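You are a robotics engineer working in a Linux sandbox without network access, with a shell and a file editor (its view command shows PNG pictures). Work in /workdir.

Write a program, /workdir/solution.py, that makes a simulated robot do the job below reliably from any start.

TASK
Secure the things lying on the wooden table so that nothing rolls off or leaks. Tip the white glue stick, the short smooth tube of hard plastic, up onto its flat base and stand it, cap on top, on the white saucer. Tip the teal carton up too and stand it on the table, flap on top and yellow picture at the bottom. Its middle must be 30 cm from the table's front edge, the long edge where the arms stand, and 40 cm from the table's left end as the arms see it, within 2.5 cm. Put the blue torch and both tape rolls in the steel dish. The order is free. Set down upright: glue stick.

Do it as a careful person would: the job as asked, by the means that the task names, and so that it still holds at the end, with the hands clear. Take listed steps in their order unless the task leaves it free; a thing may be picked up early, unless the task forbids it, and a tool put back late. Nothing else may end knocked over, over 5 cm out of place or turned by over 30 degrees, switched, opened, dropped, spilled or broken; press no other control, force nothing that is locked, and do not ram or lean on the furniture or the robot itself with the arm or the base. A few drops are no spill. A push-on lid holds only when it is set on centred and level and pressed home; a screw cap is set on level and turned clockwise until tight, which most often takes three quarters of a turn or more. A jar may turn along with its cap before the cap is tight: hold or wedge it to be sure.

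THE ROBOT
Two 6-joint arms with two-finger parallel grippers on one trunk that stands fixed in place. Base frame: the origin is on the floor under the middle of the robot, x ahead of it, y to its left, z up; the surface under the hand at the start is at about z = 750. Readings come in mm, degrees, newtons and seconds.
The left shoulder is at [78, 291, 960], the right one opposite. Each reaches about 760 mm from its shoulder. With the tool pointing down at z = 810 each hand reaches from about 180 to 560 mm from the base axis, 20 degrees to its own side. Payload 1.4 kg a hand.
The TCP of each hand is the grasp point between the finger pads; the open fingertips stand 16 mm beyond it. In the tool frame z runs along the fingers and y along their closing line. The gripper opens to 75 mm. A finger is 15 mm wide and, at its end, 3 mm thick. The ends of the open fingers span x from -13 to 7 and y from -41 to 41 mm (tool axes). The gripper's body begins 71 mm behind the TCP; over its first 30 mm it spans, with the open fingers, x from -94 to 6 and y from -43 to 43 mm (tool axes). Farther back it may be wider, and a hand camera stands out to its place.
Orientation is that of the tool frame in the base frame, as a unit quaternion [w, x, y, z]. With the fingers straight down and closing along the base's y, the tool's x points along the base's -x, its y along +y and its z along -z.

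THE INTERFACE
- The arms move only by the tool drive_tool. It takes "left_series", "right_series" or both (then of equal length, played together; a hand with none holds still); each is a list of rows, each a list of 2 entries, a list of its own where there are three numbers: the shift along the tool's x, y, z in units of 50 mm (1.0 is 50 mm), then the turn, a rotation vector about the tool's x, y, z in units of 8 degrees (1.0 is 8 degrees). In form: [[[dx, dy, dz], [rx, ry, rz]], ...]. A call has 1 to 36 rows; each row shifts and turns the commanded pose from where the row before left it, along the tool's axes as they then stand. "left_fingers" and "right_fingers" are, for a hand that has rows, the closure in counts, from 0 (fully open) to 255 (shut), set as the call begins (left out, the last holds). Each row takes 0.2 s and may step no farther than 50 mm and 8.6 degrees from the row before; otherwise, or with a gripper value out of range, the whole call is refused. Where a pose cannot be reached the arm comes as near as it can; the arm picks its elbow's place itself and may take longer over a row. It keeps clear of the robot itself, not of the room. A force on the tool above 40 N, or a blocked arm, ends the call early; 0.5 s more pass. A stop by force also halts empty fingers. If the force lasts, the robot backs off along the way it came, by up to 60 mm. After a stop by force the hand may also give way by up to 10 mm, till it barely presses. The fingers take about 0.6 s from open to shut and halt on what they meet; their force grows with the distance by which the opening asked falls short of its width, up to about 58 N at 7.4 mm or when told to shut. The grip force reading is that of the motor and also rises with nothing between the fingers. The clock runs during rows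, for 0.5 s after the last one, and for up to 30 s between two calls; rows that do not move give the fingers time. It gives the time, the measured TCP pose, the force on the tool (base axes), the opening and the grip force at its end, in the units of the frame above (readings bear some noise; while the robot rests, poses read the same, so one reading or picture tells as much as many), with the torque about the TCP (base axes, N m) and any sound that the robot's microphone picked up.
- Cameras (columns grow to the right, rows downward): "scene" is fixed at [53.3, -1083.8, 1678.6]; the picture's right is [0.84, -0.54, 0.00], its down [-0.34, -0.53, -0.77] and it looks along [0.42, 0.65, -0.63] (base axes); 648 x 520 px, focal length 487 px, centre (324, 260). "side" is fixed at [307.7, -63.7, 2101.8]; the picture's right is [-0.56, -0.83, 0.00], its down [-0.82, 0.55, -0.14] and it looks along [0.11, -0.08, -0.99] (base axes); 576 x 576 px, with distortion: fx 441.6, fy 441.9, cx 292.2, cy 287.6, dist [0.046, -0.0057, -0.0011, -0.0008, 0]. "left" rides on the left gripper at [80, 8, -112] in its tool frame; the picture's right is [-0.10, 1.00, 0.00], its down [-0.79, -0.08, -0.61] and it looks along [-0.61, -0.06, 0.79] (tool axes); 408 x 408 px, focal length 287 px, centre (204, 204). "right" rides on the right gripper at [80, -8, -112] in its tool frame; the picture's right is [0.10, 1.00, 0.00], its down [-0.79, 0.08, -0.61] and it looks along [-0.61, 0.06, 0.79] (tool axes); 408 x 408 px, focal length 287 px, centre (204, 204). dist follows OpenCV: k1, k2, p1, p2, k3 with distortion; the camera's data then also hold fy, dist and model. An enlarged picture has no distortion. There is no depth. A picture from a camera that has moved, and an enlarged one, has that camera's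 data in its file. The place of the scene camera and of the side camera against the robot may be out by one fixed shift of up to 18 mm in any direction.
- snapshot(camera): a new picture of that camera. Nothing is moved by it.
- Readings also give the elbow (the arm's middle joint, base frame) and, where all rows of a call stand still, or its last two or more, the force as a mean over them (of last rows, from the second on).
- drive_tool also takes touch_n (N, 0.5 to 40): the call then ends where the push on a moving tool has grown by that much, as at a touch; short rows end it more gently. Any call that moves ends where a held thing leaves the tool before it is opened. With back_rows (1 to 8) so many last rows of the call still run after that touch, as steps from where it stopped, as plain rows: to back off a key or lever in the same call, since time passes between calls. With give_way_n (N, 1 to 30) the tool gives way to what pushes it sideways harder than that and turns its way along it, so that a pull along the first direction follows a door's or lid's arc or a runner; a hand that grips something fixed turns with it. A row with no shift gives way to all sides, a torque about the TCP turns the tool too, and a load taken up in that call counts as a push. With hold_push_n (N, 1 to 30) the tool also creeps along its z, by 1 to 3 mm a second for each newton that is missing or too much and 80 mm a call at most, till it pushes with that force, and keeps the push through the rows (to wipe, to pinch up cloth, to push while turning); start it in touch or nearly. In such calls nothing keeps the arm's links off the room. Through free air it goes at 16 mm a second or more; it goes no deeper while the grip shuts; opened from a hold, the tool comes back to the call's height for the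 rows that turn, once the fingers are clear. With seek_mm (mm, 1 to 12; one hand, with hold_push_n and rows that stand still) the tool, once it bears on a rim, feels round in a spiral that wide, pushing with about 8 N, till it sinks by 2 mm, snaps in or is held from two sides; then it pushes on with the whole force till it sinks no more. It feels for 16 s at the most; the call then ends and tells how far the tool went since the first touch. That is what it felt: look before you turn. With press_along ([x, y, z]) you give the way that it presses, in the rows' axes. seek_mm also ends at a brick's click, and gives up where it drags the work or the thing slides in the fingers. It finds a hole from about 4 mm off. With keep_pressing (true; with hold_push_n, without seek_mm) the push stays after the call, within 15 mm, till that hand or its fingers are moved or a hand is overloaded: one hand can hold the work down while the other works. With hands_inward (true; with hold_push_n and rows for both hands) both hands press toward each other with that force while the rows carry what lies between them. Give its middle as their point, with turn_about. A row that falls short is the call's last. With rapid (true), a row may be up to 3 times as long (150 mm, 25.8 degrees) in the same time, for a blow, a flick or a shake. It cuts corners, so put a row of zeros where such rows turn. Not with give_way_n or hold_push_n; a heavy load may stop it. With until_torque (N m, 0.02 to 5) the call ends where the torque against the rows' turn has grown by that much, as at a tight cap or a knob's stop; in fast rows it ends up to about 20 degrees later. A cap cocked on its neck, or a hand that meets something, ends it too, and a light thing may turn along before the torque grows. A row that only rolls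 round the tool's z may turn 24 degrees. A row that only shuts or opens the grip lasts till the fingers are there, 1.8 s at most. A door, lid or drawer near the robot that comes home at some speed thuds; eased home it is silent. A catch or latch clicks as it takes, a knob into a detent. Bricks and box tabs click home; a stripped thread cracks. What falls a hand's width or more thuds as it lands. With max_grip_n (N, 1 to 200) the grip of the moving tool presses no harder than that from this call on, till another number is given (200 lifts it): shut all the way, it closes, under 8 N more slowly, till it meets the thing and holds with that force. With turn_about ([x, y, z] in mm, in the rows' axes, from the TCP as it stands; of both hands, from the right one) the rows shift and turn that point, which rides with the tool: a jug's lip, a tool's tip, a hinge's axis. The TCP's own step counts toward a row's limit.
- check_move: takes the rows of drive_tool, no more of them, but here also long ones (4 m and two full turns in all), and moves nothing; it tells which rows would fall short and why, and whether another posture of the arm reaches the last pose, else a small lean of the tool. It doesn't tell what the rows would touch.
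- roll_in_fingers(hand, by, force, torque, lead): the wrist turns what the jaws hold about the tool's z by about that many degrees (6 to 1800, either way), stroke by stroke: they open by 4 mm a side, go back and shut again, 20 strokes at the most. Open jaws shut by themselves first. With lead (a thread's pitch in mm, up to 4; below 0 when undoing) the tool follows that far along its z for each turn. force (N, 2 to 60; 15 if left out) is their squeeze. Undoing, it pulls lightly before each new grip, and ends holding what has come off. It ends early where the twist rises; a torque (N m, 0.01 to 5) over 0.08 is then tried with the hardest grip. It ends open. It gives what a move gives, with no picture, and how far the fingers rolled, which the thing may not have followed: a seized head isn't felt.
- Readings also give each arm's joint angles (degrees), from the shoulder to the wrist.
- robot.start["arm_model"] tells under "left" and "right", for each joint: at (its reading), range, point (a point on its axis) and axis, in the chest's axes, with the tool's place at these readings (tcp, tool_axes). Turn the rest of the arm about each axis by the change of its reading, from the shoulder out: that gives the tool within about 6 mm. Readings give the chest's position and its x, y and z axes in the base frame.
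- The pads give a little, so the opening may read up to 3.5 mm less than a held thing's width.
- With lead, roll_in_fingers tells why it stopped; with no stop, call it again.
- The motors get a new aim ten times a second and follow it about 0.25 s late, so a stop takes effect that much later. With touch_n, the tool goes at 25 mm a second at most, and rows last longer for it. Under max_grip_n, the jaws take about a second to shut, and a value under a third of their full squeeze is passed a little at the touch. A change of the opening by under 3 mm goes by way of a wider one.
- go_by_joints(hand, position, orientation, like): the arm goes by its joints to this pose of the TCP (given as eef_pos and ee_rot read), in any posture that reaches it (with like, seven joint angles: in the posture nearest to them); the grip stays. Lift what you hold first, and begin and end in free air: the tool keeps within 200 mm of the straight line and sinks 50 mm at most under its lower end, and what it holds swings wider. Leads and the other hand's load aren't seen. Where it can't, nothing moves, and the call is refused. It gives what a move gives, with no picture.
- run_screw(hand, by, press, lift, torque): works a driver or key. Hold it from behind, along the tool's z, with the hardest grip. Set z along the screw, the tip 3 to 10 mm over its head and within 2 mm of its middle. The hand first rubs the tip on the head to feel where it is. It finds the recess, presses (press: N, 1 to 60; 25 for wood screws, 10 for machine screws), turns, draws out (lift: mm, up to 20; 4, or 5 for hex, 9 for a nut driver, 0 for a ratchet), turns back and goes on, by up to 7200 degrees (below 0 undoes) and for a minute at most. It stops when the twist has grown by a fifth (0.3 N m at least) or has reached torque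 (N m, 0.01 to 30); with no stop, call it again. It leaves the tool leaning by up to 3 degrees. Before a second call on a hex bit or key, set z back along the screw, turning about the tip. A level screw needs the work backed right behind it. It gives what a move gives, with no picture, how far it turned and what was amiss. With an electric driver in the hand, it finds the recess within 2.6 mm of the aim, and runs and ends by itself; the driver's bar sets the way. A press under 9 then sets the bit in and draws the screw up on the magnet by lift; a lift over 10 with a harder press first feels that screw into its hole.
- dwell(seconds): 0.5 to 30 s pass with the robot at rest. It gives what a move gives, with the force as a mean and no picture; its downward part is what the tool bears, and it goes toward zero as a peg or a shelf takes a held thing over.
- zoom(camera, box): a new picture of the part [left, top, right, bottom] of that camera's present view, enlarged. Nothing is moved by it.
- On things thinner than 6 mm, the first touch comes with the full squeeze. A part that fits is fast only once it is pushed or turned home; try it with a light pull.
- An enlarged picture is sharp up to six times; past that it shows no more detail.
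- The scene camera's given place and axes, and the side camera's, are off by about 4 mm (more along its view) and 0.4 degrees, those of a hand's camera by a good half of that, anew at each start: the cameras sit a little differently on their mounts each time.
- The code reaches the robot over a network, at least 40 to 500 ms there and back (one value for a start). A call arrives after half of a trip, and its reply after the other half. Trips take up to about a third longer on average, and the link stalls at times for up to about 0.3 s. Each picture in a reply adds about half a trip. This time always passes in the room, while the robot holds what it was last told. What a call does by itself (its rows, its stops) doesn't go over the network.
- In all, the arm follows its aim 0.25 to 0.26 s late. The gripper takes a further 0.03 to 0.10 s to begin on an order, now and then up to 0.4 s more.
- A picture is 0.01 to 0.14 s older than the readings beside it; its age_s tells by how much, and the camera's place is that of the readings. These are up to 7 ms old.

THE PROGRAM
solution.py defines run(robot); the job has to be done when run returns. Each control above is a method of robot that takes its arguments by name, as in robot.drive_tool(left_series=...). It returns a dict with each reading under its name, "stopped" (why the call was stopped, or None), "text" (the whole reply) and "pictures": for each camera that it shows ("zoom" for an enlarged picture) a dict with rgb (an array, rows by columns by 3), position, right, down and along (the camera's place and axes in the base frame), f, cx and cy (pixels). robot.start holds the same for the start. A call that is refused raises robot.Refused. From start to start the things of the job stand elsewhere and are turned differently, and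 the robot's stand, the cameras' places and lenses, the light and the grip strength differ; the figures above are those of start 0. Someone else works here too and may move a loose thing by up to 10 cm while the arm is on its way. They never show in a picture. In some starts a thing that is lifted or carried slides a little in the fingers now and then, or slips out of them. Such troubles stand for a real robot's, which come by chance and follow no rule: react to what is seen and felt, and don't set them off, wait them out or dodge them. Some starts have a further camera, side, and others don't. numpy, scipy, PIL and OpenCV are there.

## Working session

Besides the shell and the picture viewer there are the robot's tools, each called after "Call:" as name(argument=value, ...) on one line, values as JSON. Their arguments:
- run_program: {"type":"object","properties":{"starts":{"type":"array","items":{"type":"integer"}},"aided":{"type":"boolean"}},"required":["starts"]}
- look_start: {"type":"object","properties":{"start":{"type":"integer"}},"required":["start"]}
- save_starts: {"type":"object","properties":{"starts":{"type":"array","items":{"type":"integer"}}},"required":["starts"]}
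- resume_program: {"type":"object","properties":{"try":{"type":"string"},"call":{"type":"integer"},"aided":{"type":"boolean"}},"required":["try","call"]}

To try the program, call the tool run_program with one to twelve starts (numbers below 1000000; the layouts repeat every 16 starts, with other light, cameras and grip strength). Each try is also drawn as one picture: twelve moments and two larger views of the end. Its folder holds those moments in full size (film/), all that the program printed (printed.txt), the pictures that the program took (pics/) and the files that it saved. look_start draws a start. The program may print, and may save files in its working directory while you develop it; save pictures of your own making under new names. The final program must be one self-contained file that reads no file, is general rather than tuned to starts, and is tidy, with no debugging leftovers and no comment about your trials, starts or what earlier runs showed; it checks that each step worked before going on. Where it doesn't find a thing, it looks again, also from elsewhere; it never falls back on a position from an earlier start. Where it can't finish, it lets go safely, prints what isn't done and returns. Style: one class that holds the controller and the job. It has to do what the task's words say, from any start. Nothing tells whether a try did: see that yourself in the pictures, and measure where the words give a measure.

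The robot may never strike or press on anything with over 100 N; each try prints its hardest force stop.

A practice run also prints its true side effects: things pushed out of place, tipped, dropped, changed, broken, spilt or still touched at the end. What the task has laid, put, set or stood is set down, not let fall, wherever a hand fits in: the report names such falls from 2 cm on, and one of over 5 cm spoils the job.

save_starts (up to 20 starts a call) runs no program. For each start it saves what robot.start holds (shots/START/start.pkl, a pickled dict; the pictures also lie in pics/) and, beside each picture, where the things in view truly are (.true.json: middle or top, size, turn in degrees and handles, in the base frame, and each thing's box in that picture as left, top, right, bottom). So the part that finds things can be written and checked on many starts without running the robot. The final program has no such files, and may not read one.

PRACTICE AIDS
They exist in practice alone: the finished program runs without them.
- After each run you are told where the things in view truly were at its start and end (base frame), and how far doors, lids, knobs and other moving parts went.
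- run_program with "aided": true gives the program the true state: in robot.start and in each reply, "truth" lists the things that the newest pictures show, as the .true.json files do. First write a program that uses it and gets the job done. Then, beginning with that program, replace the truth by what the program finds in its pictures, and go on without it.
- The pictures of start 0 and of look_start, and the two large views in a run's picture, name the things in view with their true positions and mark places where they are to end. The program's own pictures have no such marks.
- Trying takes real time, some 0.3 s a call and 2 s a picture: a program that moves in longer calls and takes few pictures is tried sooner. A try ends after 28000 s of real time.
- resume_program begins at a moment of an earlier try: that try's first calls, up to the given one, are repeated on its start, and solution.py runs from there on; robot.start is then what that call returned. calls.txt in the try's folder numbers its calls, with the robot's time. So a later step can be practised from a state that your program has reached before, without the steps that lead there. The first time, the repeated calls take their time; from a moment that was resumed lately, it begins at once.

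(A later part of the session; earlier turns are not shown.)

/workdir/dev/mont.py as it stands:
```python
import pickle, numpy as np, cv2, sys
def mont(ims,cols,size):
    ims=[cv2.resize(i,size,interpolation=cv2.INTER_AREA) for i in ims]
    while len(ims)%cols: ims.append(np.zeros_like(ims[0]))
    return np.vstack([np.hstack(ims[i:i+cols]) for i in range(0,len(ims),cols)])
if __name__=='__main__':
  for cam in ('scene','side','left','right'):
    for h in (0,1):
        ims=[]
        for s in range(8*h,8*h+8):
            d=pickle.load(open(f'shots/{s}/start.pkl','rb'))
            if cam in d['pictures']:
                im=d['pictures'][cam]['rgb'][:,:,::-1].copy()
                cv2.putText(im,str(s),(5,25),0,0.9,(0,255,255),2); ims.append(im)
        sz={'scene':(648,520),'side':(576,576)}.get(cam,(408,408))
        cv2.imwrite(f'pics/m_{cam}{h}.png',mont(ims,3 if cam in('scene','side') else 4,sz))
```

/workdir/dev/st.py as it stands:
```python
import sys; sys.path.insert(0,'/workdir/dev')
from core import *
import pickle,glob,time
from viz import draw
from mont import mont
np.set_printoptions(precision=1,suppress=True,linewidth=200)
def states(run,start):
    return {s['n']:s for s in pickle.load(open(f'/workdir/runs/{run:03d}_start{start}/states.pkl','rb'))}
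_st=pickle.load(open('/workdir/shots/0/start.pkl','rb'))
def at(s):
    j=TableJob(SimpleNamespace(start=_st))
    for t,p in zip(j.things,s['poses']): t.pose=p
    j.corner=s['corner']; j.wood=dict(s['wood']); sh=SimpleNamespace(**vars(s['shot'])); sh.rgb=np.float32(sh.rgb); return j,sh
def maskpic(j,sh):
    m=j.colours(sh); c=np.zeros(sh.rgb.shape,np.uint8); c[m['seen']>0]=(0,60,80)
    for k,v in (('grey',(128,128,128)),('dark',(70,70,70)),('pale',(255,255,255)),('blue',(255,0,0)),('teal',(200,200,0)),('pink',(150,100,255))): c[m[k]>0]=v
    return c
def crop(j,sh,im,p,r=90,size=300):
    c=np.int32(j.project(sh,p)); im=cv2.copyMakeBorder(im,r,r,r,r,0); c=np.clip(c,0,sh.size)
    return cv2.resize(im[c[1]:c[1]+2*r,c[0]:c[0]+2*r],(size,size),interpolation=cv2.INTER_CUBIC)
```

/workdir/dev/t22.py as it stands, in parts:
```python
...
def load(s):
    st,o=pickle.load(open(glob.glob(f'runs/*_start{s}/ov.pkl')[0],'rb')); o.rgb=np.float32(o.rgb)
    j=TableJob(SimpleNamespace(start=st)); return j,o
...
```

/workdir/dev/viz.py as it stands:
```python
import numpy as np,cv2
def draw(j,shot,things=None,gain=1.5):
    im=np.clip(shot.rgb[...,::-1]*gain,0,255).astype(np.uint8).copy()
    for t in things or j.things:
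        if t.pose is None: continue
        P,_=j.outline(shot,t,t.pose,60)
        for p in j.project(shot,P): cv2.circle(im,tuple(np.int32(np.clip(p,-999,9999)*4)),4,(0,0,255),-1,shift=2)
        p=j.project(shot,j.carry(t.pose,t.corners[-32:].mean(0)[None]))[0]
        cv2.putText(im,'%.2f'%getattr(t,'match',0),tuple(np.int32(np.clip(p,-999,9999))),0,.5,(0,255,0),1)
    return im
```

Call:
run_program(starts=[26,27,28,29,30,31], aided=true)

```text
start 26: the program ran to its end; ended at 742 s after 394 calls; force stops 0; side effects: none; picture: runs/012_start26/film.png
truly, at the start (base frame, mm): glue stick middle [264.0, 118.0, 760.0], turned -90.0 degrees; saucer top [500.0, 227.0, 755.0], turned 46.0 degrees; cough syrup carton middle [350.0, 1.0, 771.0], turned 0.0 degrees; table top top [665.0, -250.0, 750.0], turned -90.0 degrees; pocket torch middle [259.0, 241.0, 767.0], turned -178.0 degrees; dressing dish top [360.0, -321.0, 754.0], turned -36.0 degrees; plaster tape roll middle [217.0, 54.0, 762.0], turned -91.0 degrees; plaster tape roll middle [214.0, -244.0, 762.0], turned -109.0 degrees; carton flap middle [350.0, 73.0, 771.0], turned to -0.0 degrees (shut 0.0, open 88.0); glue stick cap middle [232.0, 118.0, 760.0], turned -90.0 degrees; steel dressing dish middle [360.0, -321.0, 769.0], turned -36.0 degrees; saucer middle [500.0, 227.0, 759.0], turned 46.0 degrees; long wrapped bandage middle [516.0, -266.0, 762.0]; red latch middle [710.0, -113.0, 848.0], turned to 0.0 degrees (shut 0.0, open 70.0); torn foil wrapper middle [612.0, -319.0, 753.0]; long gauze roll middle [668.0, 90.0, 763.0]
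truly, at the end (base frame, mm): glue stick middle [500.0, 231.0, 791.0], turned 119.0 degrees; saucer top [500.0, 227.0, 755.0], turned 46.0 degrees; cough syrup carton middle [506.0, -47.0, 821.0], turned -111.0 degrees; table top top [665.0, -250.0, 750.0], turned -90.0 degrees; pocket torch middle [366.0, -310.0, 771.0], turned 149.0 degrees; dressing dish top [361.0, -320.0, 754.0], turned -35.0 degrees; plaster tape roll middle [328.0, -325.0, 766.0], turned 148.0 degrees; plaster tape roll middle [370.0, -353.0, 766.0], turned -2.0 degrees
truly, parts that move: carton flap turns from 0 (shut) to 88 (open) degrees: -0 at the start, -0 to 0.1 on the way, 0 at the end; red latch turns from 0 (shut) to 70 (open) degrees: 0 at the start, 0 to 0 on the way, 0 at the end; clear case lid turns from 0 (shut) to 95 (open) degrees: -0 at the start, -0 to -0 on the way, -0 at the end; first-aid box lid turns from 0 (shut) to 90 (open) degrees: -0 at the start, -0 to -0 on the way, -0 at the end; torch switch slides from 0 (shut) to 8 (open) mm: 0 at the start, 0 to 0 on the way, -0 at the end
corner [198.3 347.4 750. ] -0.08 sights 12
torch l stop v0.89 lean 2>2 [298. 227. 767.]
torch r goal v1.33 lean 33>33 [ 364. -314.  771.]
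tape  r goal v1.34 lean 0>0 [ 373. -361.  769.]
Trouble: the tape roll isn't where it was.
tape  r goal v1.34 lean 0>0 [ 375. -358.  769.]
Trouble: the right arm stopped: out of reach.
tape  r goal v1.34 lean 0>0 [ 375. -358.  769.]
Trouble: the right arm stopped: out of reach.
tape  r goal v1.05 lean 0>0 [ 373. -361.  769.]
Trouble: the tape roll isn't where it was.
tape  r goal v1.05 lean 0>0 [ 375. -358.  769.]
Trouble: the right arm stopped: out of reach.
tape  r goal v1.05 lean 0>0 [ 375. -358.  769.]
Trouble: the right arm stopped: out of reach.
tape  r goal v0.90 lean 10>10 [ 373. -361.  769.]
carto r goal v1.28 lean 5>85 [498. -53. 821.]
glue  l stop v0.89 lean 0>0 [358. 107. 760.]
glue  r goal v1.36 lean 30>60 [501. 222. 796.]
tape  r goal v0.54 lean 15>15 [ 326. -332.  784.]
All is done.

start 27: the program ran to its end; ended at 594 s after 289 calls; force stops 0; side effects: none; picture: runs/012_start27/film.png
truly, at the start (base frame, mm): glue stick middle [364.0, 168.0, 760.0], turned -90.0 degrees; saucer top [632.0, 248.0, 755.0], turned 12.0 degrees; cough syrup carton middle [450.0, 51.0, 771.0], turned 0.0 degrees; table top top [765.0, -200.0, 750.0], turned -90.0 degrees; pocket torch middle [434.0, 290.0, 767.0], turned 22.0 degrees; dressing dish top [435.0, -192.0, 754.0], turned -128.0 degrees; plaster tape roll middle [385.0, 80.0, 762.0], turned 155.0 degrees; plaster tape roll middle [349.0, -44.0, 762.0], turned -117.0 degrees; glue stick cap middle [332.0, 168.0, 760.0], turned -90.0 degrees; torch switch middle [436.0, 291.0, 784.0], slid to 0.0 (shut 0.0, open 8.0); carton flap middle [450.0, 123.0, 771.0], turned to -0.0 degrees (shut 0.0, open 88.0); steel dressing dish middle [435.0, -192.0, 769.0], turned -128.0 degrees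; saucer middle [632.0, 248.0, 759.0], turned 12.0 degrees
truly, at the end (base frame, mm): glue stick middle [638.0, 246.0, 791.0], turned 10.0 degrees; saucer top [632.0, 248.0, 755.0], turned 12.0 degrees; cough syrup carton middle [604.0, -4.0, 821.0], turned -169.0 degrees; table top top [765.0, -200.0, 750.0], turned -90.0 degrees; pocket torch middle [450.0, -197.0, 771.0], turned 51.0 degrees; dressing dish top [440.0, -191.0, 754.0], turned -133.0 degrees; plaster tape roll middle [439.0, -158.0, 766.0], turned 108.0 degrees; plaster tape roll middle [405.0, -195.0, 766.0], turned 177.0 degrees
truly, parts that move: torch switch slides from 0 (shut) to 8 (open) mm: 0 at the start, 0 to 0 on the way, -0 at the end; carton flap turns from 0 (shut) to 88 (open) degrees: -0 at the start, -0 to -0 on the way, 0 at the end; red latch turns from 0 (shut) to 70 (open) degrees: 0 at the start, 0 to 0 on the way, 0 at the end; clear case lid turns from 0 (shut) to 95 (open) degrees: -0 at the start, -0 to -0 on the way, -0 at the end; first-aid box lid turns from 0 (shut) to 90 (open) degrees: -0 at the start, -0 to -0 on the way, -0 at the end
corner [304.5 396.9 750. ] 0.03 sights 12
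tape  r goal v1.42 lean 15>15 [ 443. -159.  769.]
tape  r goal v1.44 lean 0>0 [ 403. -203.  769.]
carto l goal v0.98 lean 30>60 [605.  -3. 821.]
glue  l goal v1.33 lean 35>55 [640. 246. 796.]
torch l stop v0.22 lean 2>2 [435. 217. 767.]
torch r goal v0.68 lean 42>42 [ 450. -199.  786.]
All is done.

start 28: the program ran to its end; ended at 521 s after 275 calls; force stops 0; side effects: none; picture: runs/012_start28/film.png
truly, at the start (base frame, mm): glue stick middle [314.0, 118.0, 760.0], turned -90.0 degrees; saucer top [554.0, 108.0, 755.0], turned 90.0 degrees; cough syrup carton middle [400.0, 1.0, 771.0], turned 0.0 degrees; table top top [715.0, -250.0, 750.0], turned -90.0 degrees; pocket torch middle [358.0, 212.0, 767.0], turned 14.0 degrees; dressing dish top [384.0, -256.0, 754.0], turned 172.0 degrees; plaster tape roll middle [270.0, 34.0, 762.0], turned 62.0 degrees; plaster tape roll middle [334.0, -8.0, 762.0], turned -9.0 degrees; glue stick cap middle [282.0, 118.0, 760.0], turned -90.0 degrees; steel dressing dish middle [384.0, -256.0, 769.0], turned 172.0 degrees; torch switch middle [361.0, 212.0, 784.0], slid to 0.0 (shut 0.0, open 8.0); carton flap middle [400.0, 73.0, 771.0], turned to -0.0 degrees (shut 0.0, open 88.0); long wrapped bandage middle [566.0, -266.0, 762.0]; saucer middle [554.0, 108.0, 759.0], turned 90.0 degrees
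truly, at the end (base frame, mm): glue stick middle [562.0, 118.0, 791.0], turned 99.0 degrees; saucer top [554.0, 108.0, 755.0], turned 90.0 degrees; cough syrup carton middle [546.0, -37.0, 821.0], turned 170.0 degrees; table top top [715.0, -250.0, 750.0], turned -90.0 degrees; pocket torch middle [388.0, -243.0, 771.0], turned -8.0 degrees; dressing dish top [389.0, -255.0, 754.0], turned 171.0 degrees; plaster tape roll middle [357.0, -271.0, 766.0], turned 30.0 degrees; plaster tape roll middle [411.0, -281.0, 766.0], turned -97.0 degrees
truly, parts that move: torch switch slides from 0 (shut) to 8 (open) mm: 0 at the start, 0 to 0 on the way, -0 at the end; carton flap turns from 0 (shut) to 88 (open) degrees: -0 at the start, -0 to -0 on the way, -0 at the end; clear case lid turns from 0 (shut) to 95 (open) degrees: -0 at the start, -0 to -0 on the way, -0 at the end; red latch turns from 0 (shut) to 70 (open) degrees: 0 at the start, 0 to 0 on the way, 0 at the end; first-aid box lid turns from 0 (shut) to 90 (open) degrees: -0 at the start, -0 to -0 on the way, -0 at the end
corner [246.8 342.3 750. ] 0.02 sights 12
torch r goal v1.16 lean 42>42 [ 385. -253.  774.]
tape  r goal v1.33 lean 5>5 [ 410. -294.  769.]
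tape  r goal v1.34 lean 0>0 [ 353. -284.  769.]
carto l goal v1.12 lean 35>55 [542. -50. 821.]
glue  l stop v0.91 lean 0>0 [347. 132. 760.]
glue  r goal v1.36 lean 30>60 [554. 100. 796.]
All is done.

start 29: the program ran to its end; ended at 560 s after 270 calls; force stops 0; side effects: none; picture: runs/012_start29/film.png
truly, at the start (base frame, mm): glue stick middle [314.0, 168.0, 760.0], turned -90.0 degrees; saucer top [513.0, 188.0, 755.0], turned 84.0 degrees; cough syrup carton middle [400.0, 51.0, 771.0], turned 0.0 degrees; table top top [715.0, -200.0, 750.0], turned -90.0 degrees; pocket torch middle [353.0, 349.0, 767.0], turned -1.0 degrees; dressing dish top [404.0, -229.0, 754.0], turned 106.0 degrees; plaster tape roll middle [315.0, 94.0, 762.0], turned 47.0 degrees; plaster tape roll middle [324.0, -11.0, 762.0], turned 4.0 degrees; glue stick cap middle [282.0, 168.0, 760.0], turned -90.0 degrees; carton flap middle [400.0, 123.0, 771.0], turned to -0.0 degrees (shut 0.0, open 88.0); torch switch middle [356.0, 349.0, 784.0], slid to 0.0 (shut 0.0, open 8.0); steel dressing dish middle [404.0, -229.0, 769.0], turned 106.0 degrees; saucer middle [513.0, 188.0, 759.0], turned 84.0 degrees; long wrapped bandage middle [566.0, -216.0, 762.0]; torn foil wrapper middle [662.0, -269.0, 753.0]; paper scrap middle [628.0, -333.0, 754.0]
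truly, at the end (base frame, mm): glue stick middle [519.0, 184.0, 791.0], turned 113.0 degrees; saucer top [513.0, 188.0, 755.0], turned 84.0 degrees; cough syrup carton middle [543.0, -11.0, 821.0], turned -60.0 degrees; table top top [715.0, -200.0, 750.0], turned -90.0 degrees; pocket torch middle [398.0, -238.0, 771.0], turned -75.0 degrees; dressing dish top [407.0, -234.0, 754.0], turned 103.0 degrees; plaster tape roll middle [435.0, -250.0, 766.0], turned 44.0 degrees; plaster tape roll middle [422.0, -202.0, 766.0], turned 43.0 degrees
truly, parts that move: carton flap turns from 0 (shut) to 88 (open) degrees: -0 at the start, -0 to -0 on the way, -0 at the end; torch switch slides from 0 (shut) to 8 (open) mm: 0 at the start, 0 to 0 on the way, 0 at the end; clear case lid turns from 0 (shut) to 95 (open) degrees: -0 at the start, -0 to -0 on the way, -0 at the end; red latch turns from 0 (shut) to 70 (open) degrees: 0 at the start, 0 to 0 on the way, 0 at the end; first-aid box lid turns from 0 (shut) to 90 (open) degrees: -0 at the start, -0 to -0 on the way, -0 at the end
corner [235.7 397.1 750. ] -0.02 sights 12
torch l goal v0.78 lean 37>37 [ 381. -236.  771.]
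tape  r goal v1.27 lean 5>5 [ 407. -199.  769.]
carto l goal v0.98 lean 45>45 [531. -11. 821.]
glue  l stop v0.91 lean 0>0 [336. 157. 760.]
glue  l goal v1.33 lean 35>55 [502. 183. 796.]
tape  r goal v0.47 lean 0>0 [ 423. -252.  782.]
All is done.

start 30: the program ran to its end; ended at 442 s after 226 calls; force stops 0; side effects: none; picture: runs/012_start30/film.png
truly, at the start (base frame, mm): glue stick middle [363.0, 168.0, 760.0], turned -90.0 degrees; saucer top [621.0, 171.0, 755.0], turned -12.0 degrees; cough syrup carton middle [450.0, 51.0, 771.0], turned 0.0 degrees; table top top [765.0, -200.0, 750.0], turned -90.0 degrees; pocket torch middle [352.0, 333.0, 767.0], turned -22.0 degrees; dressing dish top [386.0, -216.0, 754.0], turned 132.0 degrees; plaster tape roll middle [347.0, 7.0, 762.0], turned -75.0 degrees; plaster tape roll middle [396.0, -65.0, 762.0], turned -105.0 degrees; glue stick cap middle [331.0, 168.0, 760.0], turned -90.0 degrees; carton flap middle [450.0, 123.0, 771.0], turned to -0.0 degrees (shut 0.0, open 88.0); torch switch middle [354.0, 332.0, 784.0], slid to 0.0 (shut 0.0, open 8.0); steel dressing dish middle [386.0, -216.0, 769.0], turned 132.0 degrees; saucer middle [621.0, 171.0, 759.0], turned -12.0 degrees; long wrapped bandage middle [616.0, -216.0, 762.0]
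truly, at the end (base frame, mm): glue stick middle [615.0, 169.0, 791.0], turned 5.0 degrees; saucer top [621.0, 171.0, 755.0], turned -12.0 degrees; cough syrup carton middle [600.0, 3.0, 821.0], turned -170.0 degrees; table top top [765.0, -200.0, 750.0], turned -90.0 degrees; pocket torch middle [395.0, -211.0, 771.0], turned -50.0 degrees; dressing dish top [387.0, -216.0, 754.0], turned 132.0 degrees; plaster tape roll middle [353.0, -213.0, 766.0], turned -145.0 degrees; plaster tape roll middle [386.0, -250.0, 767.0], turned -140.0 degrees
truly, parts that move: carton flap turns from 0 (shut) to 88 (open) degrees: -0 at the start, -0 to -0 on the way, -0 at the end; torch switch slides from 0 (shut) to 8 (open) mm: 0 at the start, 0 to 0 on the way, -0 at the end; red latch turns from 0 (shut) to 70 (open) degrees: 0 at the start, 0 to 0 on the way, 0 at the end; clear case lid turns from 0 (shut) to 95 (open) degrees: -0 at the start, -0 to -0 on the way, -0 at the end; first-aid box lid turns from 0 (shut) to 90 (open) degrees: -0 at the start, -0 to -0 on the way, -0 at the end
corner [289.4 400.4 750. ] 0.34 sights 12
torch l goal v1.23 lean 32>32 [ 392. -211.  771.]
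tape  r goal v1.39 lean 5>5 [ 347. -211.  769.]
tape  r goal v1.31 lean 10>10 [ 377. -256.  769.]
carto l goal v0.98 lean 30>60 [592.   2. 821.]
glue  l goal v1.09 lean 40>50 [606. 174. 796.]
All is done.

start 31: the program ran to its end; ended at 682 s after 315 calls; force stops 0; side effects: none; picture: runs/012_start31/film.png
truly, at the start (base frame, mm): glue stick middle [314.0, 168.0, 760.0], turned -90.0 degrees; saucer top [552.0, 175.0, 755.0], turned 180.0 degrees; cough syrup carton middle [400.0, 51.0, 771.0], turned 0.0 degrees; table top top [715.0, -200.0, 750.0], turned -90.0 degrees; pocket torch middle [475.0, 353.0, 767.0], turned 111.0 degrees; dressing dish top [411.0, -223.0, 754.0], turned 165.0 degrees; plaster tape roll middle [303.0, 5.0, 762.0], turned -102.0 degrees; plaster tape roll middle [275.0, -109.0, 762.0], turned 90.0 degrees; glue stick cap middle [282.0, 168.0, 760.0], turned -90.0 degrees; carton flap middle [400.0, 123.0, 771.0], turned to -0.0 degrees (shut 0.0, open 88.0); steel dressing dish middle [411.0, -223.0, 769.0], turned 165.0 degrees; torch switch middle [475.0, 355.0, 784.0], slid to 0.0 (shut 0.0, open 8.0); saucer middle [552.0, 175.0, 759.0], turned 180.0 degrees; long wrapped bandage middle [566.0, -216.0, 762.0]; torn foil wrapper middle [662.0, -269.0, 753.0]; paper scrap middle [628.0, -333.0, 754.0]
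truly, at the end (base frame, mm): glue stick middle [557.0, 172.0, 791.0], turned 17.0 degrees; saucer top [552.0, 175.0, 755.0], turned 180.0 degrees; cough syrup carton middle [539.0, -2.0, 821.0], turned -60.0 degrees; table top top [715.0, -200.0, 750.0], turned -90.0 degrees; pocket torch middle [410.0, -232.0, 771.0], turned 165.0 degrees; dressing dish top [410.0, -220.0, 754.0], turned 165.0 degrees; plaster tape roll middle [444.0, -207.0, 766.0], turned -59.0 degrees; plaster tape roll middle [395.0, -192.0, 766.0], turned 114.0 degrees
truly, parts that move: carton flap turns from 0 (shut) to 88 (open) degrees: -0 at the start, -0 to -0 on the way, -0 at the end; torch switch slides from 0 (shut) to 8 (open) mm: 0 at the start, 0 to 0 on the way, -0 at the end; clear case lid turns from 0 (shut) to 95 (open) degrees: -0 at the start, -0 to -0 on the way, -0 at the end; red latch turns from 0 (shut) to 70 (open) degrees: 0 at the start, 0 to 0 on the way, 0 at the end; first-aid box lid turns from 0 (shut) to 90 (open) degrees: -0 at the start, -0 to -0 on the way, -0 at the end
corner [255.8 395.2 750. ] -0.26 sights 12
torch l stop v0.74 lean 18>18 [384. -85. 767.]
torch r goal v1.42 lean 8>8 [ 413. -241.  771.]
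tape  r goal v1.32 lean 5>5 [ 448. -215.  769.]
tape  r goal v1.21 lean 15>15 [ 397. -199.  769.]
carto l goal v0.99 lean 45>45 [545.  -6. 821.]
glue  l goal v0.81 lean 40>50 [560. 167. 796.]
Trouble: the left arm stopped: out of reach.
glue  l stop v0.91 lean 0>0 [355. 185. 760.]
glue  l goal v1.33 lean 35>55 [560. 167. 796.]
All is done.
```

```bash
cd /workdir/runs/012_start26; grep -n -B7 -A3 "STOP" dbg.txt | cut -c1-210 | head -90; grep -n -i "out of reach" calls.txt | cut -c1-600 | head
```

```text
115-[145 t=288 cpu=54]   confirm scene glue stick [259.  115.5 760. ] d [ 0. -0.] -0.0 1.0
116-[145 t=288 cpu=54]   confirm scene tape roll [ 214.4 -250.2  762.5] d [0. 0.] 0.0 0.96
117-[145 t=288 cpu=54]   confirm scene tape roll [216.9  49.9 762.5] d [0. 0.] 0.0 0.95
118-[145 t=288 cpu=54]   search scene torch None 0.0
119-[145 t=288 cpu=54] overview lost []
120-[145 t=288 cpu=56] tape  r goal v1.34 lean 0>0 [ 375. -358.  769.]
121-[145 t=288 cpu=56]   fingers 75.0 -> 74.7 0.0
122:[147 t=300 cpu=56]   STOP the right arm stopped: out of reach
123-[147 t=300 cpu=56] RECOVER
124-[147 t=300 cpu=56]   fingers 88.7 -> 74.7 0.2
125-[147 t=300 cpu=56]   fingers 75.0 -> 74.7 0.2
--
130-[156 t=309 cpu=57]   confirm scene glue stick [259.  115.5 760. ] d [ 0.  -0.1] 0.2 1.0
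131-[156 t=309 cpu=57]   confirm scene tape roll [ 214.4 -250.2  762.5] d [-0.  0.] 0.0 0.96
132-[156 t=309 cpu=57]   confirm scene tape roll [217.   49.9 762.5] d [0.1 0. ] 0.0 0.96
133-[156 t=309 cpu=57]   search scene torch None 0.0
134-[156 t=309 cpu=57] overview lost []
135-[156 t=309 cpu=59] tape  r goal v1.34 lean 0>0 [ 375. -358.  769.]
136-[156 t=309 cpu=59]   fingers 75.0 -> 74.7 0.1
137:[158 t=321 cpu=59]   STOP the right arm stopped: out of reach
138-[158 t=321 cpu=59] RECOVER
139-[158 t=321 cpu=59]   fingers 88.7 -> 74.7 0.1
140-[158 t=321 cpu=59]   fingers 75.0 -> 74.7 0.1
--
164-[179 t=352 cpu=65]   confirm scene glue stick [259.  115.5 760. ] d [-0.  -0.1] 0.2 1.0
165-[179 t=352 cpu=65]   confirm scene tape roll [ 214.4 -250.2  762.5] d [-0. -0.] 0.0 0.96
166-[179 t=352 cpu=65]   confirm scene tape roll [216.9  49.9 762.5] d [ 0. -0.] 0.0 0.94
167-[179 t=352 cpu=65]   search scene torch None 0.0
168-[179 t=352 cpu=65] overview lost []
169-[179 t=352 cpu=67] tape  r goal v1.05 lean 0>0 [ 375. -358.  769.]
170-[179 t=352 cpu=67]   fingers 75.0 -> 74.7 0.1
171:[181 t=364 cpu=67]   STOP the right arm stopped: out of reach
172-[181 t=364 cpu=67] RECOVER
173-[181 t=364 cpu=67]   fingers 88.7 -> 74.7 0.0
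174-[181 t=364 cpu=67]   fingers 75.0 -> 74.7 0.0
--
179-[190 t=373 cpu=69]   confirm scene glue stick [259.  115.5 760. ] d [ 0. -0.] -0.2 1.0
180-[190 t=373 cpu=69]   confirm scene tape roll [ 214.4 -250.2  762.5] d [-0. -0.] 0.0 0.96
181-[190 t=373 cpu=69]   confirm scene tape roll [216.9  49.9 762.5] d [ 0. -0.] 0.0 0.96
182-[190 t=373 cpu=69]   search scene torch None 0.0
183-[190 t=373 cpu=69] overview lost []
184-[190 t=373 cpu=71] tape  r goal v1.05 lean 0>0 [ 375. -358.  769.]
185-[190 t=373 cpu=71]   fingers 75.0 -> 74.7 0.0
186:[192 t=385 cpu=71]   STOP the right arm stopped: out of reach
187-[192 t=385 cpu=71] RECOVER
188-[192 t=385 cpu=71]   fingers 88.7 -> 74.7 0.1
189-[192 t=385 cpu=71]   fingers 75.0 -> 74.7 0.1
```

```bash
cd /workdir/runs/012_start31; grep -n -B12 -A8 "STOP" dbg.txt | cut -c1-210 | head -90; cd /workdir/dev; cat t37.py; python3 t37.py 12 26 27 28 29 30 31 | cut -c1-200
```

```text
227-[228 t=502 cpu=62]   fingers 75.0 -> 74.6 0.0
228-[230 t=511 cpu=62]   travel left [-10.  -5. 100.  80.  90.   0.] miss [-0.4  0.1  0.2  0.3 -0.2 -0. ]
229-[236 t=517 cpu=63]   confirm scene dish [ 415.5 -226.5  750. ] d [1.8 1.7] -0.3 0.9
230-[236 t=517 cpu=63]   confirm scene saucer [559.5 166.9 750. ] d [-0.1 -0.1] 0.0 0.98
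231-[236 t=517 cpu=63]   confirm scene glue stick [316.2 165.6 760. ] d [0. 0.] 0.2 1.0
232-[236 t=517 cpu=63]   confirm scene carton [546.2  -6.7 821. ] d [ 1.3 -0.5] 1.5 0.99
233-[236 t=517 cpu=63]   search scene torch None 0.0
234-[236 t=517 cpu=63]   search scene tape roll [804.8   9.2 768. ] 0.57
235-[236 t=517 cpu=64]   search scene tape roll [804.8   9.2 768. ] 0.57
236-[236 t=517 cpu=64] overview lost []
237-[236 t=517 cpu=64] glue  l goal v0.81 lean 40>50 [560. 167. 796.]
238-[236 t=517 cpu=64]   fingers 75.0 -> 74.6 0.0
239:[238 t=532 cpu=64]   STOP the left arm stopped: out of reach
240-[238 t=532 cpu=64] RECOVER
241-[238 t=532 cpu=64]   fingers 88.6 -> 74.6 0.2
242-[238 t=532 cpu=64]   fingers 75.0 -> 74.6 0.2
243-[239 t=535 cpu=64]   travel left [-10.  -5. 100.  80.  90.   0.] miss [0.5 0.2 0.3 0.5 0.5 0.9]
244-[245 t=542 cpu=65]   confirm scene dish [ 415.1 -226.5  750. ] d [1.5 1.7] -0.4 0.9
245-[245 t=542 cpu=65]   confirm scene saucer [559.5 166.9 750. ] d [-0.2 -0.1] 0.0 0.98
246-[245 t=542 cpu=65]   confirm scene glue stick [316.2 165.6 760. ] d [0. 0.] 0.1 1.0
247-[245 t=542 cpu=65]   confirm scene carton [546.2  -6.6 821. ] d [ 1.3 -0.4] 1.4 1.0
from st import *
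np.set_printoptions(precision=0)
NAME={'glue stick':'glue stick','carton':'cough syrup carton','torch':'pocket torch','tape roll':'plaster tape roll'}
run=int(sys.argv[1])
for s in map(int,sys.argv[2:]):
    S=states(run,s); L0=pickle.load(open(f'/workdir/shots/{s}/start.pkl','rb')); out=[]
    for n,v in S.items():
        if v['tag'] not in('lifted','brought'): continue
        m=v['move']; tool=v['tool'][m['side']]; p=tool@np.linalg.inv(m['grasp'])
        T=[t for t in v['truth'] if t['name']==NAME[m['name']]]
        if not T: out.append(f'{n} none'); continue
        t=min(T,key=lambda t:np.linalg.norm(t['centre']-p[:3,3]))
        c=p[:3,3]-(4.3*p[:3,2] if m['name']=='glue stick' else 0)
        tilt=np.degrees(np.arccos(p[2,2])); tilt=abs(90-tilt) if m['name']=='torch' else tilt
        out.append(f"{n}{m['name'][:3]}{m['side'][0]}{v['tag'][0]}{t['centre']-c}t{t['tilt']-tilt:.0f}")
    print(s,' '.join(out))
26 4torll[4. 3. 0.]t-0 5torlb[ 2.  6. -2.]t0 9torrl[-1.  4. -2.]t-0 10torrb[-2.  6.  0.]t0 27taprl[2. 5. 1.]t1 28taprb[-1.  9.  1.]t1 36carrl[-1.  2. -3.]t-0 37carrb[ 2.  7. -8.]t2 41glull[-0.  3.  0.
27 4taprl[-5.  3.  4.]t-0 5taprb[-8.  3.  4.]t0 12taprl[-7.  1.  1.]t1 13taprb[-8.  5.  1.]t-0 21carll[-7.  3. -0.]t-0 22carlb[-5.  4. -1.]t3 26glull[-12.  -0.  -1.]t-0 27glulb[-8.  0. -1.]t1 32torll[
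28 4torrl[-4. 10. -0.]t1 5torrb[-3. 13.  1.]t1 12taprl[ 1. 11. -2.]t1 13taprb[ 1. 11. -1.]t1 21taprl[ 0. 11.  4.]t-0 22taprb[ 2. 11.  4.]t-0 31carll[1. 7. 2.]t0 32carlb[-2. 13. -6.]t1 36glull[ 1.  7. 
29 4torll[13.  2.  1.]t1 5torlb[14.  4. -1.]t3 12taprl[12.  1.  2.]t-0 13taprb[11.  4.  2.]t-0 21carll[11. -1. -2.]t0 22carlb[11.  2. -4.]t0 26glull[13.  1.  1.]t-0 27glulb[14. -0.  2.]t0 31glull[ 9. 
30 4torll[ 9.  0. -1.]t-1 5torlb[ 6.  0. -4.]t-0 12taprl[7. 1. 4.]t0 13taprb[6. 2. 5.]t-0 21taprl[6. 1. 3.]t0 22taprb[7. 1. 3.]t1 31carll[ 7.  1. -0.]t0 32carlb[ 7.  4. -3.]t0 36glull[ 6. -2. -1.]t-0 
31 4torll[-8.  4.  4.]t1 5torlb[-5.  6.  3.]t1 9torrl[-5.  6.  2.]t1 10torrb[-3.  6.  2.]t1 17taprl[-6.  6.  3.]t-0 18taprb[-5.  9.  3.]t-0 26taprl[-5.  7. -1.]t-0 27taprb[-5.  7. -0.]t-0 36carll[-7. 
```

```bash
cd /workdir/dev; cat rec.py | head -60; cat > t43.py <<'E'
import pickle,sys,numpy as np
run,s=sys.argv[1].split(':')
L=pickle.load(open(f'/workdir/runs/{int(run):03d}_start{s}/log.pkl','rb'))
for i,e in enumerate(L):
    r=e[2]
    if isinstance(r,dict) and 'out of reach' in r.get('text',''):
        print(i,e[0],{k:(len(v) if isinstance(v,list) else v) for k,v in e[1].items()}); print(r['text'][:900]); print()
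E
python3 t43.py 12:26 | head -40; python3 t43.py 12:31; python3 t37.py 12 26 27 28 29 30 31 | cut -c150-
```

```text
import pickle,copy,numpy as np,time
class Rec:
    """records every call and reply"""
    def __init__(s,robot): s.r=robot; s.start=robot.start; s.Refused=robot.Refused; s.log=[('start',{},robot.start)]
    def __getattr__(s,n):
        f=getattr(s.r,n)
        def g(**k):
            try: r=f(**k)
            except s.Refused as e: s.log.append((n,k,str(e))); raise
            s.log.append((n,k,r)); return r
        return g
    def save(s): pickle.dump(s.log,open('log.pkl','wb'))
class Replay:
    class Refused(Exception): pass
    class End(BaseException): pass
    def __init__(s,path): s.log=pickle.load(open(path+'/log.pkl','rb')); s.start=s.log[0][2]; s.i=0
    def __getattr__(s,n):
        def g(**k):
            s.i+=1
            if s.i>=len(s.log): raise s.End('end of log')
            m,kk,r=s.log[s.i]
            if m!=n: raise s.End(f'call {s.i}: {n} but log has {m}')
            if isinstance(r,str): raise s.Refused(r)
            return r
        return g
146 drive_tool {'right_series': 12}
clock: 299.9
left_eef_pos: [21.9, 507.8, 1192.4]
left_ee_rot: [-0.25, 0.709, -0.588, -0.299]
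left_ft_force: [0.5, 0.3, 0.1]
left_torque: [-0.02, 0.05, 0.04]
left_width: 74.5
left_grip_force: 0.1
left_joint angles: [-100.4, -25.4, 0.0, 79.3, 80.2, 90.0, 0.2]
left_elbow: [75.9, 211.1, 1194.3]
right_eef_pos: [220.0, -238.5, 831.1]
right_ee_rot: [0.031, 0.03, 0.999, 0.025]
right_ft_force: [-1.0, -1.5, 3.0]
right_torque: [-0.1, 0.07, 0.08]
right_width: 74.7
right_grip_force: 0.2
right_joint angles: [14.7, -6.4, 0.0, 146.4, 35.8, 88.2, 18.2]
right_elbow: [51.0, -299.4, 1223.7]
right hand out of reach, approached as far as the arm can: row 12 (row 12: the arm would meet the robot's body; short by 7.0 mm and 0.0 degrees)
right joints allow a turn about the tool's z of: [60.0, 0.0]
chest position: [0.0, 0.1, 960.0]
chest axes: [[1.0, 0.0, 0.0], [0.0, 1.0, 0.0], [0.0, 0.0, 1.0]]

157 drive_tool {'right_series': 14}
clock: 320.6
left_eef_pos: [21.9, 507.7, 1192.5]
left_ee_rot: [-0.25, 0.709, -0.588, -0.299]
left_ft_force: [0.4, -0.1, -0.1]
left_torque: [0.03, 0.04, 0.07]
left_width: 74.5
left_grip_force: 0.1
left_joint angles: [-100.4, -25.4, 0.0, 79.3, 80.2, 90.0, 0.2]
left_elbow: [75.9, 211.1, 1194.3]
right_eef_pos: [244.6, -238.9, 868.4]
right_ee_rot: [0.109, -0.082, 0.99, 0.035]
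right_ft_force: [0.7, -1.4, 1.1]
right_torque: [-0.05, 0.0, 0.02]
right_width: 74.7
right_grip_force: 0.1
right_joint angles: [15.6, -14.9, 0.0, 142.7, 39.1, 88.4, 6.2]
237 drive_tool {'left_series': 17}
clock: 531.5
left_eef_pos: [324.1, 176.2, 817.9]
left_ee_rot: [0.331, -0.025, 0.943, 0.001]
left_ft_force: [1.7, 1.7, 4.2]
left_torque: [0.02, 0.15, -0.08]
left_width: 74.6
left_grip_force: 0.2
left_joint angles: [32.7, 0.3, 0.0, 151.3, -5.0, 110.6, 29.5]
left_elbow: [79.3, 285.5, 1224.1]
left hand out of reach, approached as far as the arm can: row 17 (row 17: the arm would meet the robot's body; short by 12.0 mm and 2.0 degrees)
right_eef_pos: [21.9, -507.3, 1188.8]
right_ee_rot: [0.249, 0.706, 0.592, -0.298]
right_ft_force: [0.2, -0.1, 0.6]
right_torque: [-0.01, -0.01, -0.03]
right_width: 75.1
right_grip_force: 0.1
right_joint angles: [-100.4, -25.8, 0.0, 80.4, 79.9, 89.9, -0.3]
right_elbow: [76.4, -205.9, 1197.6]
left joints allow a turn about the tool's z of: [160.0, -90.0]
chest position: [0.2, 0.0, 960.0]
chest axes: [[1.0, 0.0, 0.0], [0.0, 1.0, 0.0], [0.0, 0.0, 1.0]]

 -3.]t-0 37carrb[ 2.  7. -8.]t2 41glull[-0.  3.  0.]t0 42glulb[-0.  2.  0.]t0 46glurl[-2.  4. -2.]t0 47glurb[-2.  7. -1.]t1 52taprl[-0.  5.  4.]t0 53taprb[-1.  8.  3.]t-0
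[-12.  -0.  -1.]t-0 27glulb[-8.  0. -1.]t1 32torll[-8.  2.  1.]t0 33torlb[-7.  3.  2.]t-0 37torrl[-10.   3.   3.]t0 38torrb[-7.  1.  5.]t0
1. 7. 2.]t0 32carlb[-2. 13. -6.]t1 36glull[ 1.  7. -0.]t-1 37glulb[0. 7. 0.]t0 41glurl[ 3.  7. -2.]t-0 42glurb[ 0. 12. -4.]t0
13.  1.  1.]t-0 27glulb[14. -0.  2.]t0 31glull[ 9. -2. -2.]t-1 32glulb[14.  0.  3.]t-0 37taprl[14.  1.  0.]t-1 38taprb[12.  3.  0.]t1
]t0 32carlb[ 7.  4. -3.]t0 36glull[ 6. -2. -1.]t-0 37glulb[ 6. -4. -1.]t-1
5.  7. -1.]t-0 27taprb[-5.  7. -0.]t-0 36carll[-7.  6. -0.]t0 37carlb[-7.  7. -2.]t0 42glull[-6.  4. -0.]t0 43glulb[-7.  3.  1.]t0 47glull[-6.  5. -0.]t1 48glulb[-8.  3. -0.]t-1
```

```bash
cd /workdir/runs/012_start26; sed -n 96,112p dbg.txt | cut -c1-220; ls; cd /workdir/dev; cat m.py
```

```text
[133 t=265 cpu=49]   confirm scene glue stick [259.  115.5 760. ] d [ 0. -0.] 0.1 1.0
[133 t=265 cpu=49]   confirm scene tape roll [ 214.4 -250.2  762.5] d [-0.  0.] 0.0 0.95
[133 t=265 cpu=49]   confirm scene tape roll [216.9  49.9 762.5] d [ 0. -0.] 0.0 0.94
[133 t=265 cpu=49]   search scene torch None 0.0
[133 t=265 cpu=49] overview lost []
[133 t=265 cpu=51] tape  r goal v1.34 lean 0>0 [ 373. -361.  769.]
[133 t=265 cpu=51]   fingers 75.0 -> 74.7 0.2
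[135 t=278 cpu=51]   travel right [ 11.9  -6.7 148.7  34.7  88.4  30. ] miss [ 0.5 -0.2  0.3 -0.3  0.   0.5]
[136 t=278 cpu=52]   learn right True [ 0.  -0.4 -0. ] left [ 0.4 -1.1  0. ]
[136 t=278 cpu=52]   confirm right tape roll [ 214.4 -250.2  762.5] d [0. 0.] 0.0 0.0
[136 t=278 cpu=52]   confirm right tape roll [ 214.4 -250.2  762.5] d [0. 0.] 0.0 0.0
[136 t=278 cpu=52]   search right tape roll None 0.0
[136 t=278 cpu=52] RECOVER
[136 t=278 cpu=52]   fingers 88.7 -> 74.7 0.1
[136 t=278 cpu=52]   fingers 75.0 -> 74.7 0.1
[137 t=282 cpu=52]   travel right [-10.  -5. 100.  80.  90.   0.] miss [-0.1  0.1  0.4 -0.2  0.3 -0.2]
[145 t=288 cpu=53]   confirm scene dish [ 363.7 -325.8  750. ] d [ 1.5 -1.2] -0.6 0.87
calls.txt
d01_scene.jpg
d02_left.jpg
d03_left.jpg
d04_left.jpg
d05_left.jpg
d06_scene.jpg
d07_right.jpg
d08_right.jpg
d09_right.jpg
d10_right.jpg
d11_scene.jpg
d12_right.jpg
d13_right.jpg
d14_scene.jpg
d15_right.jpg
d16_right.jpg
d17_scene.jpg
d18_scene.jpg
d19_scene.jpg
d20_right.jpg
d21_right.jpg
d22_scene.jpg
d23_scene.jpg
d24_scene.jpg
d25_right.jpg
d26_right.jpg
d27_right.jpg
d28_right.jpg
d29_right.jpg
d30_right.jpg
d31_right.jpg
d32_right.jpg
d33_scene.jpg
d34_right.jpg
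d35_right.jpg
d36_right.jpg
d37_right.jpg
d38_scene.jpg
d39_left.jpg
d40_left.jpg
d41_left.jpg
d42_left.jpg
d43_scene.jpg
d44_right.jpg
d45_right.jpg
d46_right.jpg
d47_right.jpg
d48_scene.jpg
d49_scene.jpg
d50_right.jpg
d51_right.jpg
d52_right.jpg
d53_right.jpg
d54_right.jpg
d55_right.jpg
d56_right.jpg
d57_right.jpg
d58_right.jpg
d59_scene.jpg
dbg.txt
film
film.png
log.pkl
pics
printed.txt
solution.py
states.pkl
import sys,glob,cv2; sys.path.insert(0,'/workdir/dev')
from mont import mont
import numpy as np
r,s=sys.argv[1].split(':')
d=f'/workdir/runs/{int(r):03d}_start{s}'
fs=sorted(glob.glob(d+'/d*.jpg'))
if len(sys.argv)>2: fs=[f for f in fs if str(int(f.split('/')[-1][1:].split('_')[0])) in sys.argv[2:]]
else: fs=[f for f in fs if 'scene' not in f]
ims=[cv2.imread(f) for f in fs]
for i,f in zip(ims,fs): cv2.putText(i,f.split('/')[-1][1:].split('_')[0],(4,36),0,.6,(255,255,255),2)
n=len(ims); cols=min(n,8 if n>24 else 6 if n>12 else 4 if n>4 else 2); sz=min(1900//cols,900 if n<3 else 470)
cv2.imwrite('/workdir/pics/t.png',mont(ims,cols,(sz,sz)))
```

```bash
cd /workdir/dev; python3 m.py 12:26 14 15 20 49 50 51 52 53
```

```text
(no output)
```

View /workdir/pics/t.png

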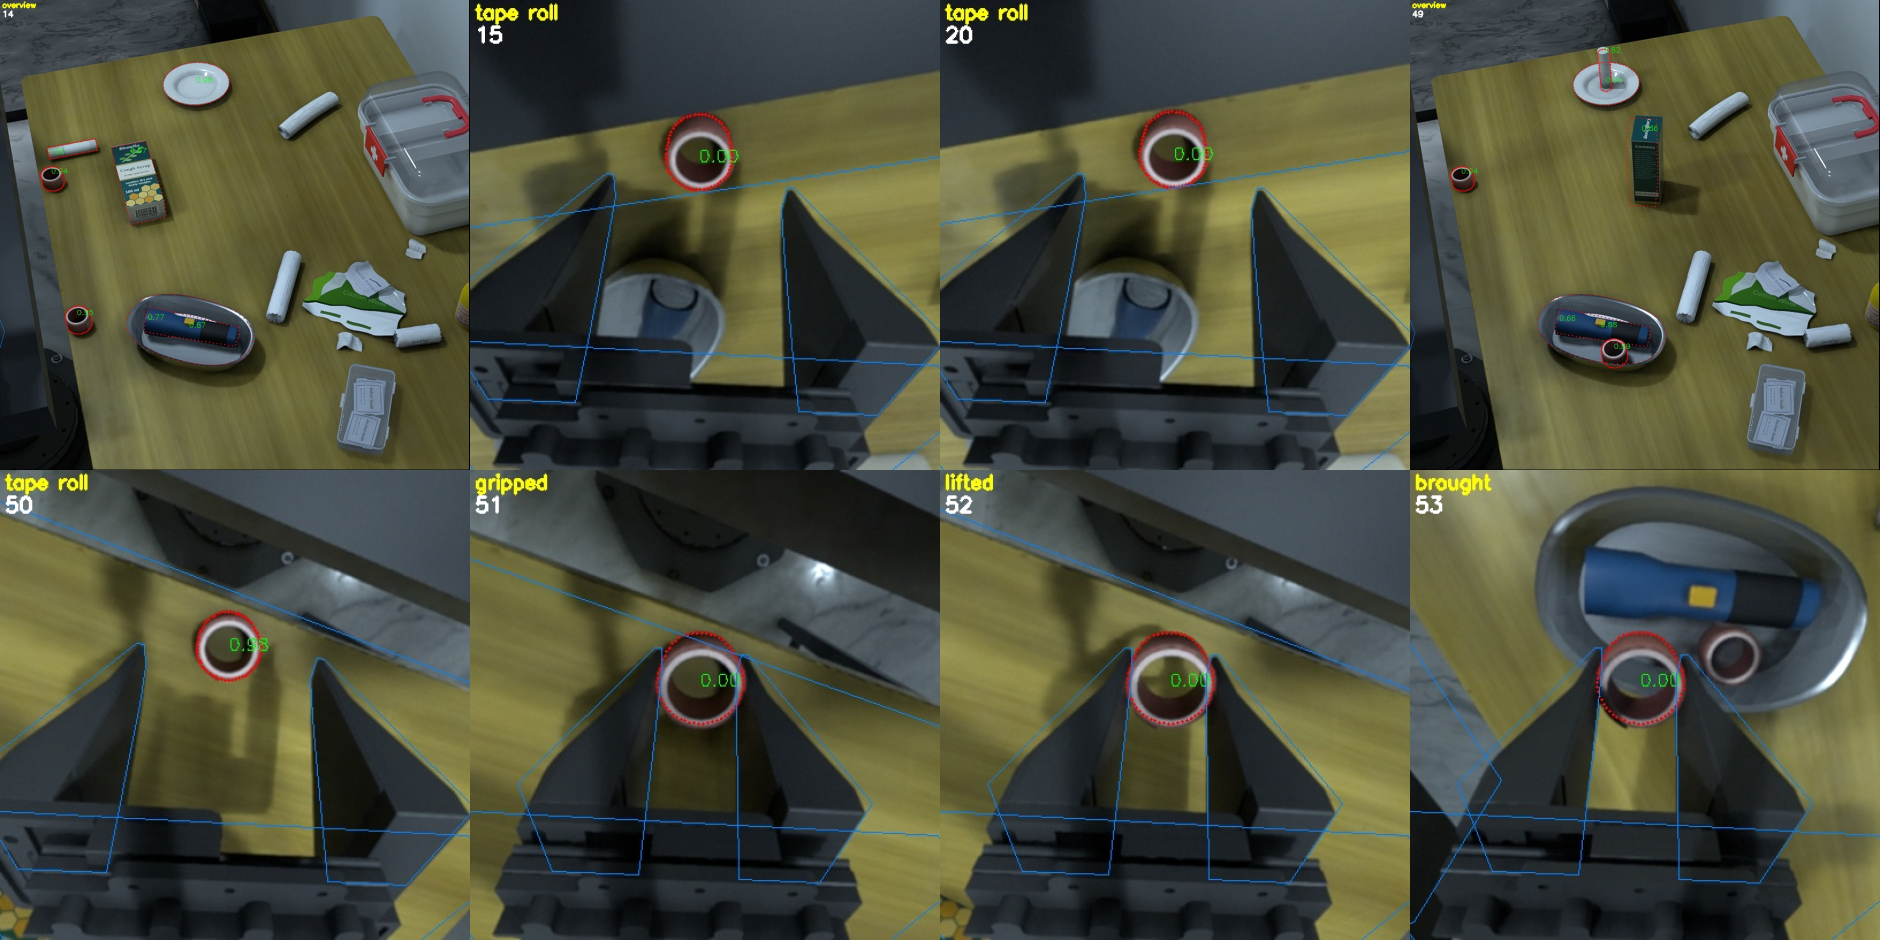

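```bash
cd /workdir/dev; grep -l check_move *.py src_v1/* 2>/dev/null; cat st.py; sed -n 1,60p exp3.py; ls /workdir/runs | head -20
```

```text
exp2.py
import sys; sys.path.insert(0,'/workdir/dev')
from core import *
import pickle,glob,time
from viz import draw
from mont import mont
np.set_printoptions(precision=1,suppress=True,linewidth=200)
def states(run,start):
    return {s['n']:s for s in pickle.load(open(f'/workdir/runs/{run:03d}_start{start}/states.pkl','rb'))}
_st=pickle.load(open('/workdir/shots/0/start.pkl','rb'))
def at(s):
    j=TableJob(SimpleNamespace(start=_st))
    for t,p in zip(j.things,s['poses']): t.pose=p
    j.corner=s['corner']; j.wood=dict(s['wood']); sh=SimpleNamespace(**vars(s['shot'])); sh.rgb=np.float32(sh.rgb); return j,sh
def maskpic(j,sh):
    m=j.colours(sh); c=np.zeros(sh.rgb.shape,np.uint8); c[m['seen']>0]=(0,60,80)
    for k,v in (('grey',(128,128,128)),('dark',(70,70,70)),('pale',(255,255,255)),('blue',(255,0,0)),('teal',(200,200,0)),('pink',(150,100,255))): c[m[k]>0]=v
    return c
def crop(j,sh,im,p,r=90,size=300):
    c=np.int32(j.project(sh,p)); im=cv2.copyMakeBorder(im,r,r,r,r,0); c=np.clip(c,0,sh.size)
    return cv2.resize(im[c[1]:c[1]+2*r,c[0]:c[0]+2*r],(size,size),interpolation=cv2.INTER_CUBIC)
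def run(robot):
    import pickle
    j=TableJob(robot)
    for side in SIDES:
        j.jump(side, READY); j.follow(side, PARKED)
    o=j.survey(); o.rgb=np.uint8(np.clip(o.rgb+0.5,0,255))
    pickle.dump((robot.start,o),open('ov.pkl','wb'))
002_start5
003_start5
006_start37
007_start5
008_start5
009_start0
009_start1
009_start10
009_start11
009_start12
009_start2
009_start3
009_start4
009_start6
009_start7
009_start8
009_start9
010_start16
010_start17
010_start18
```

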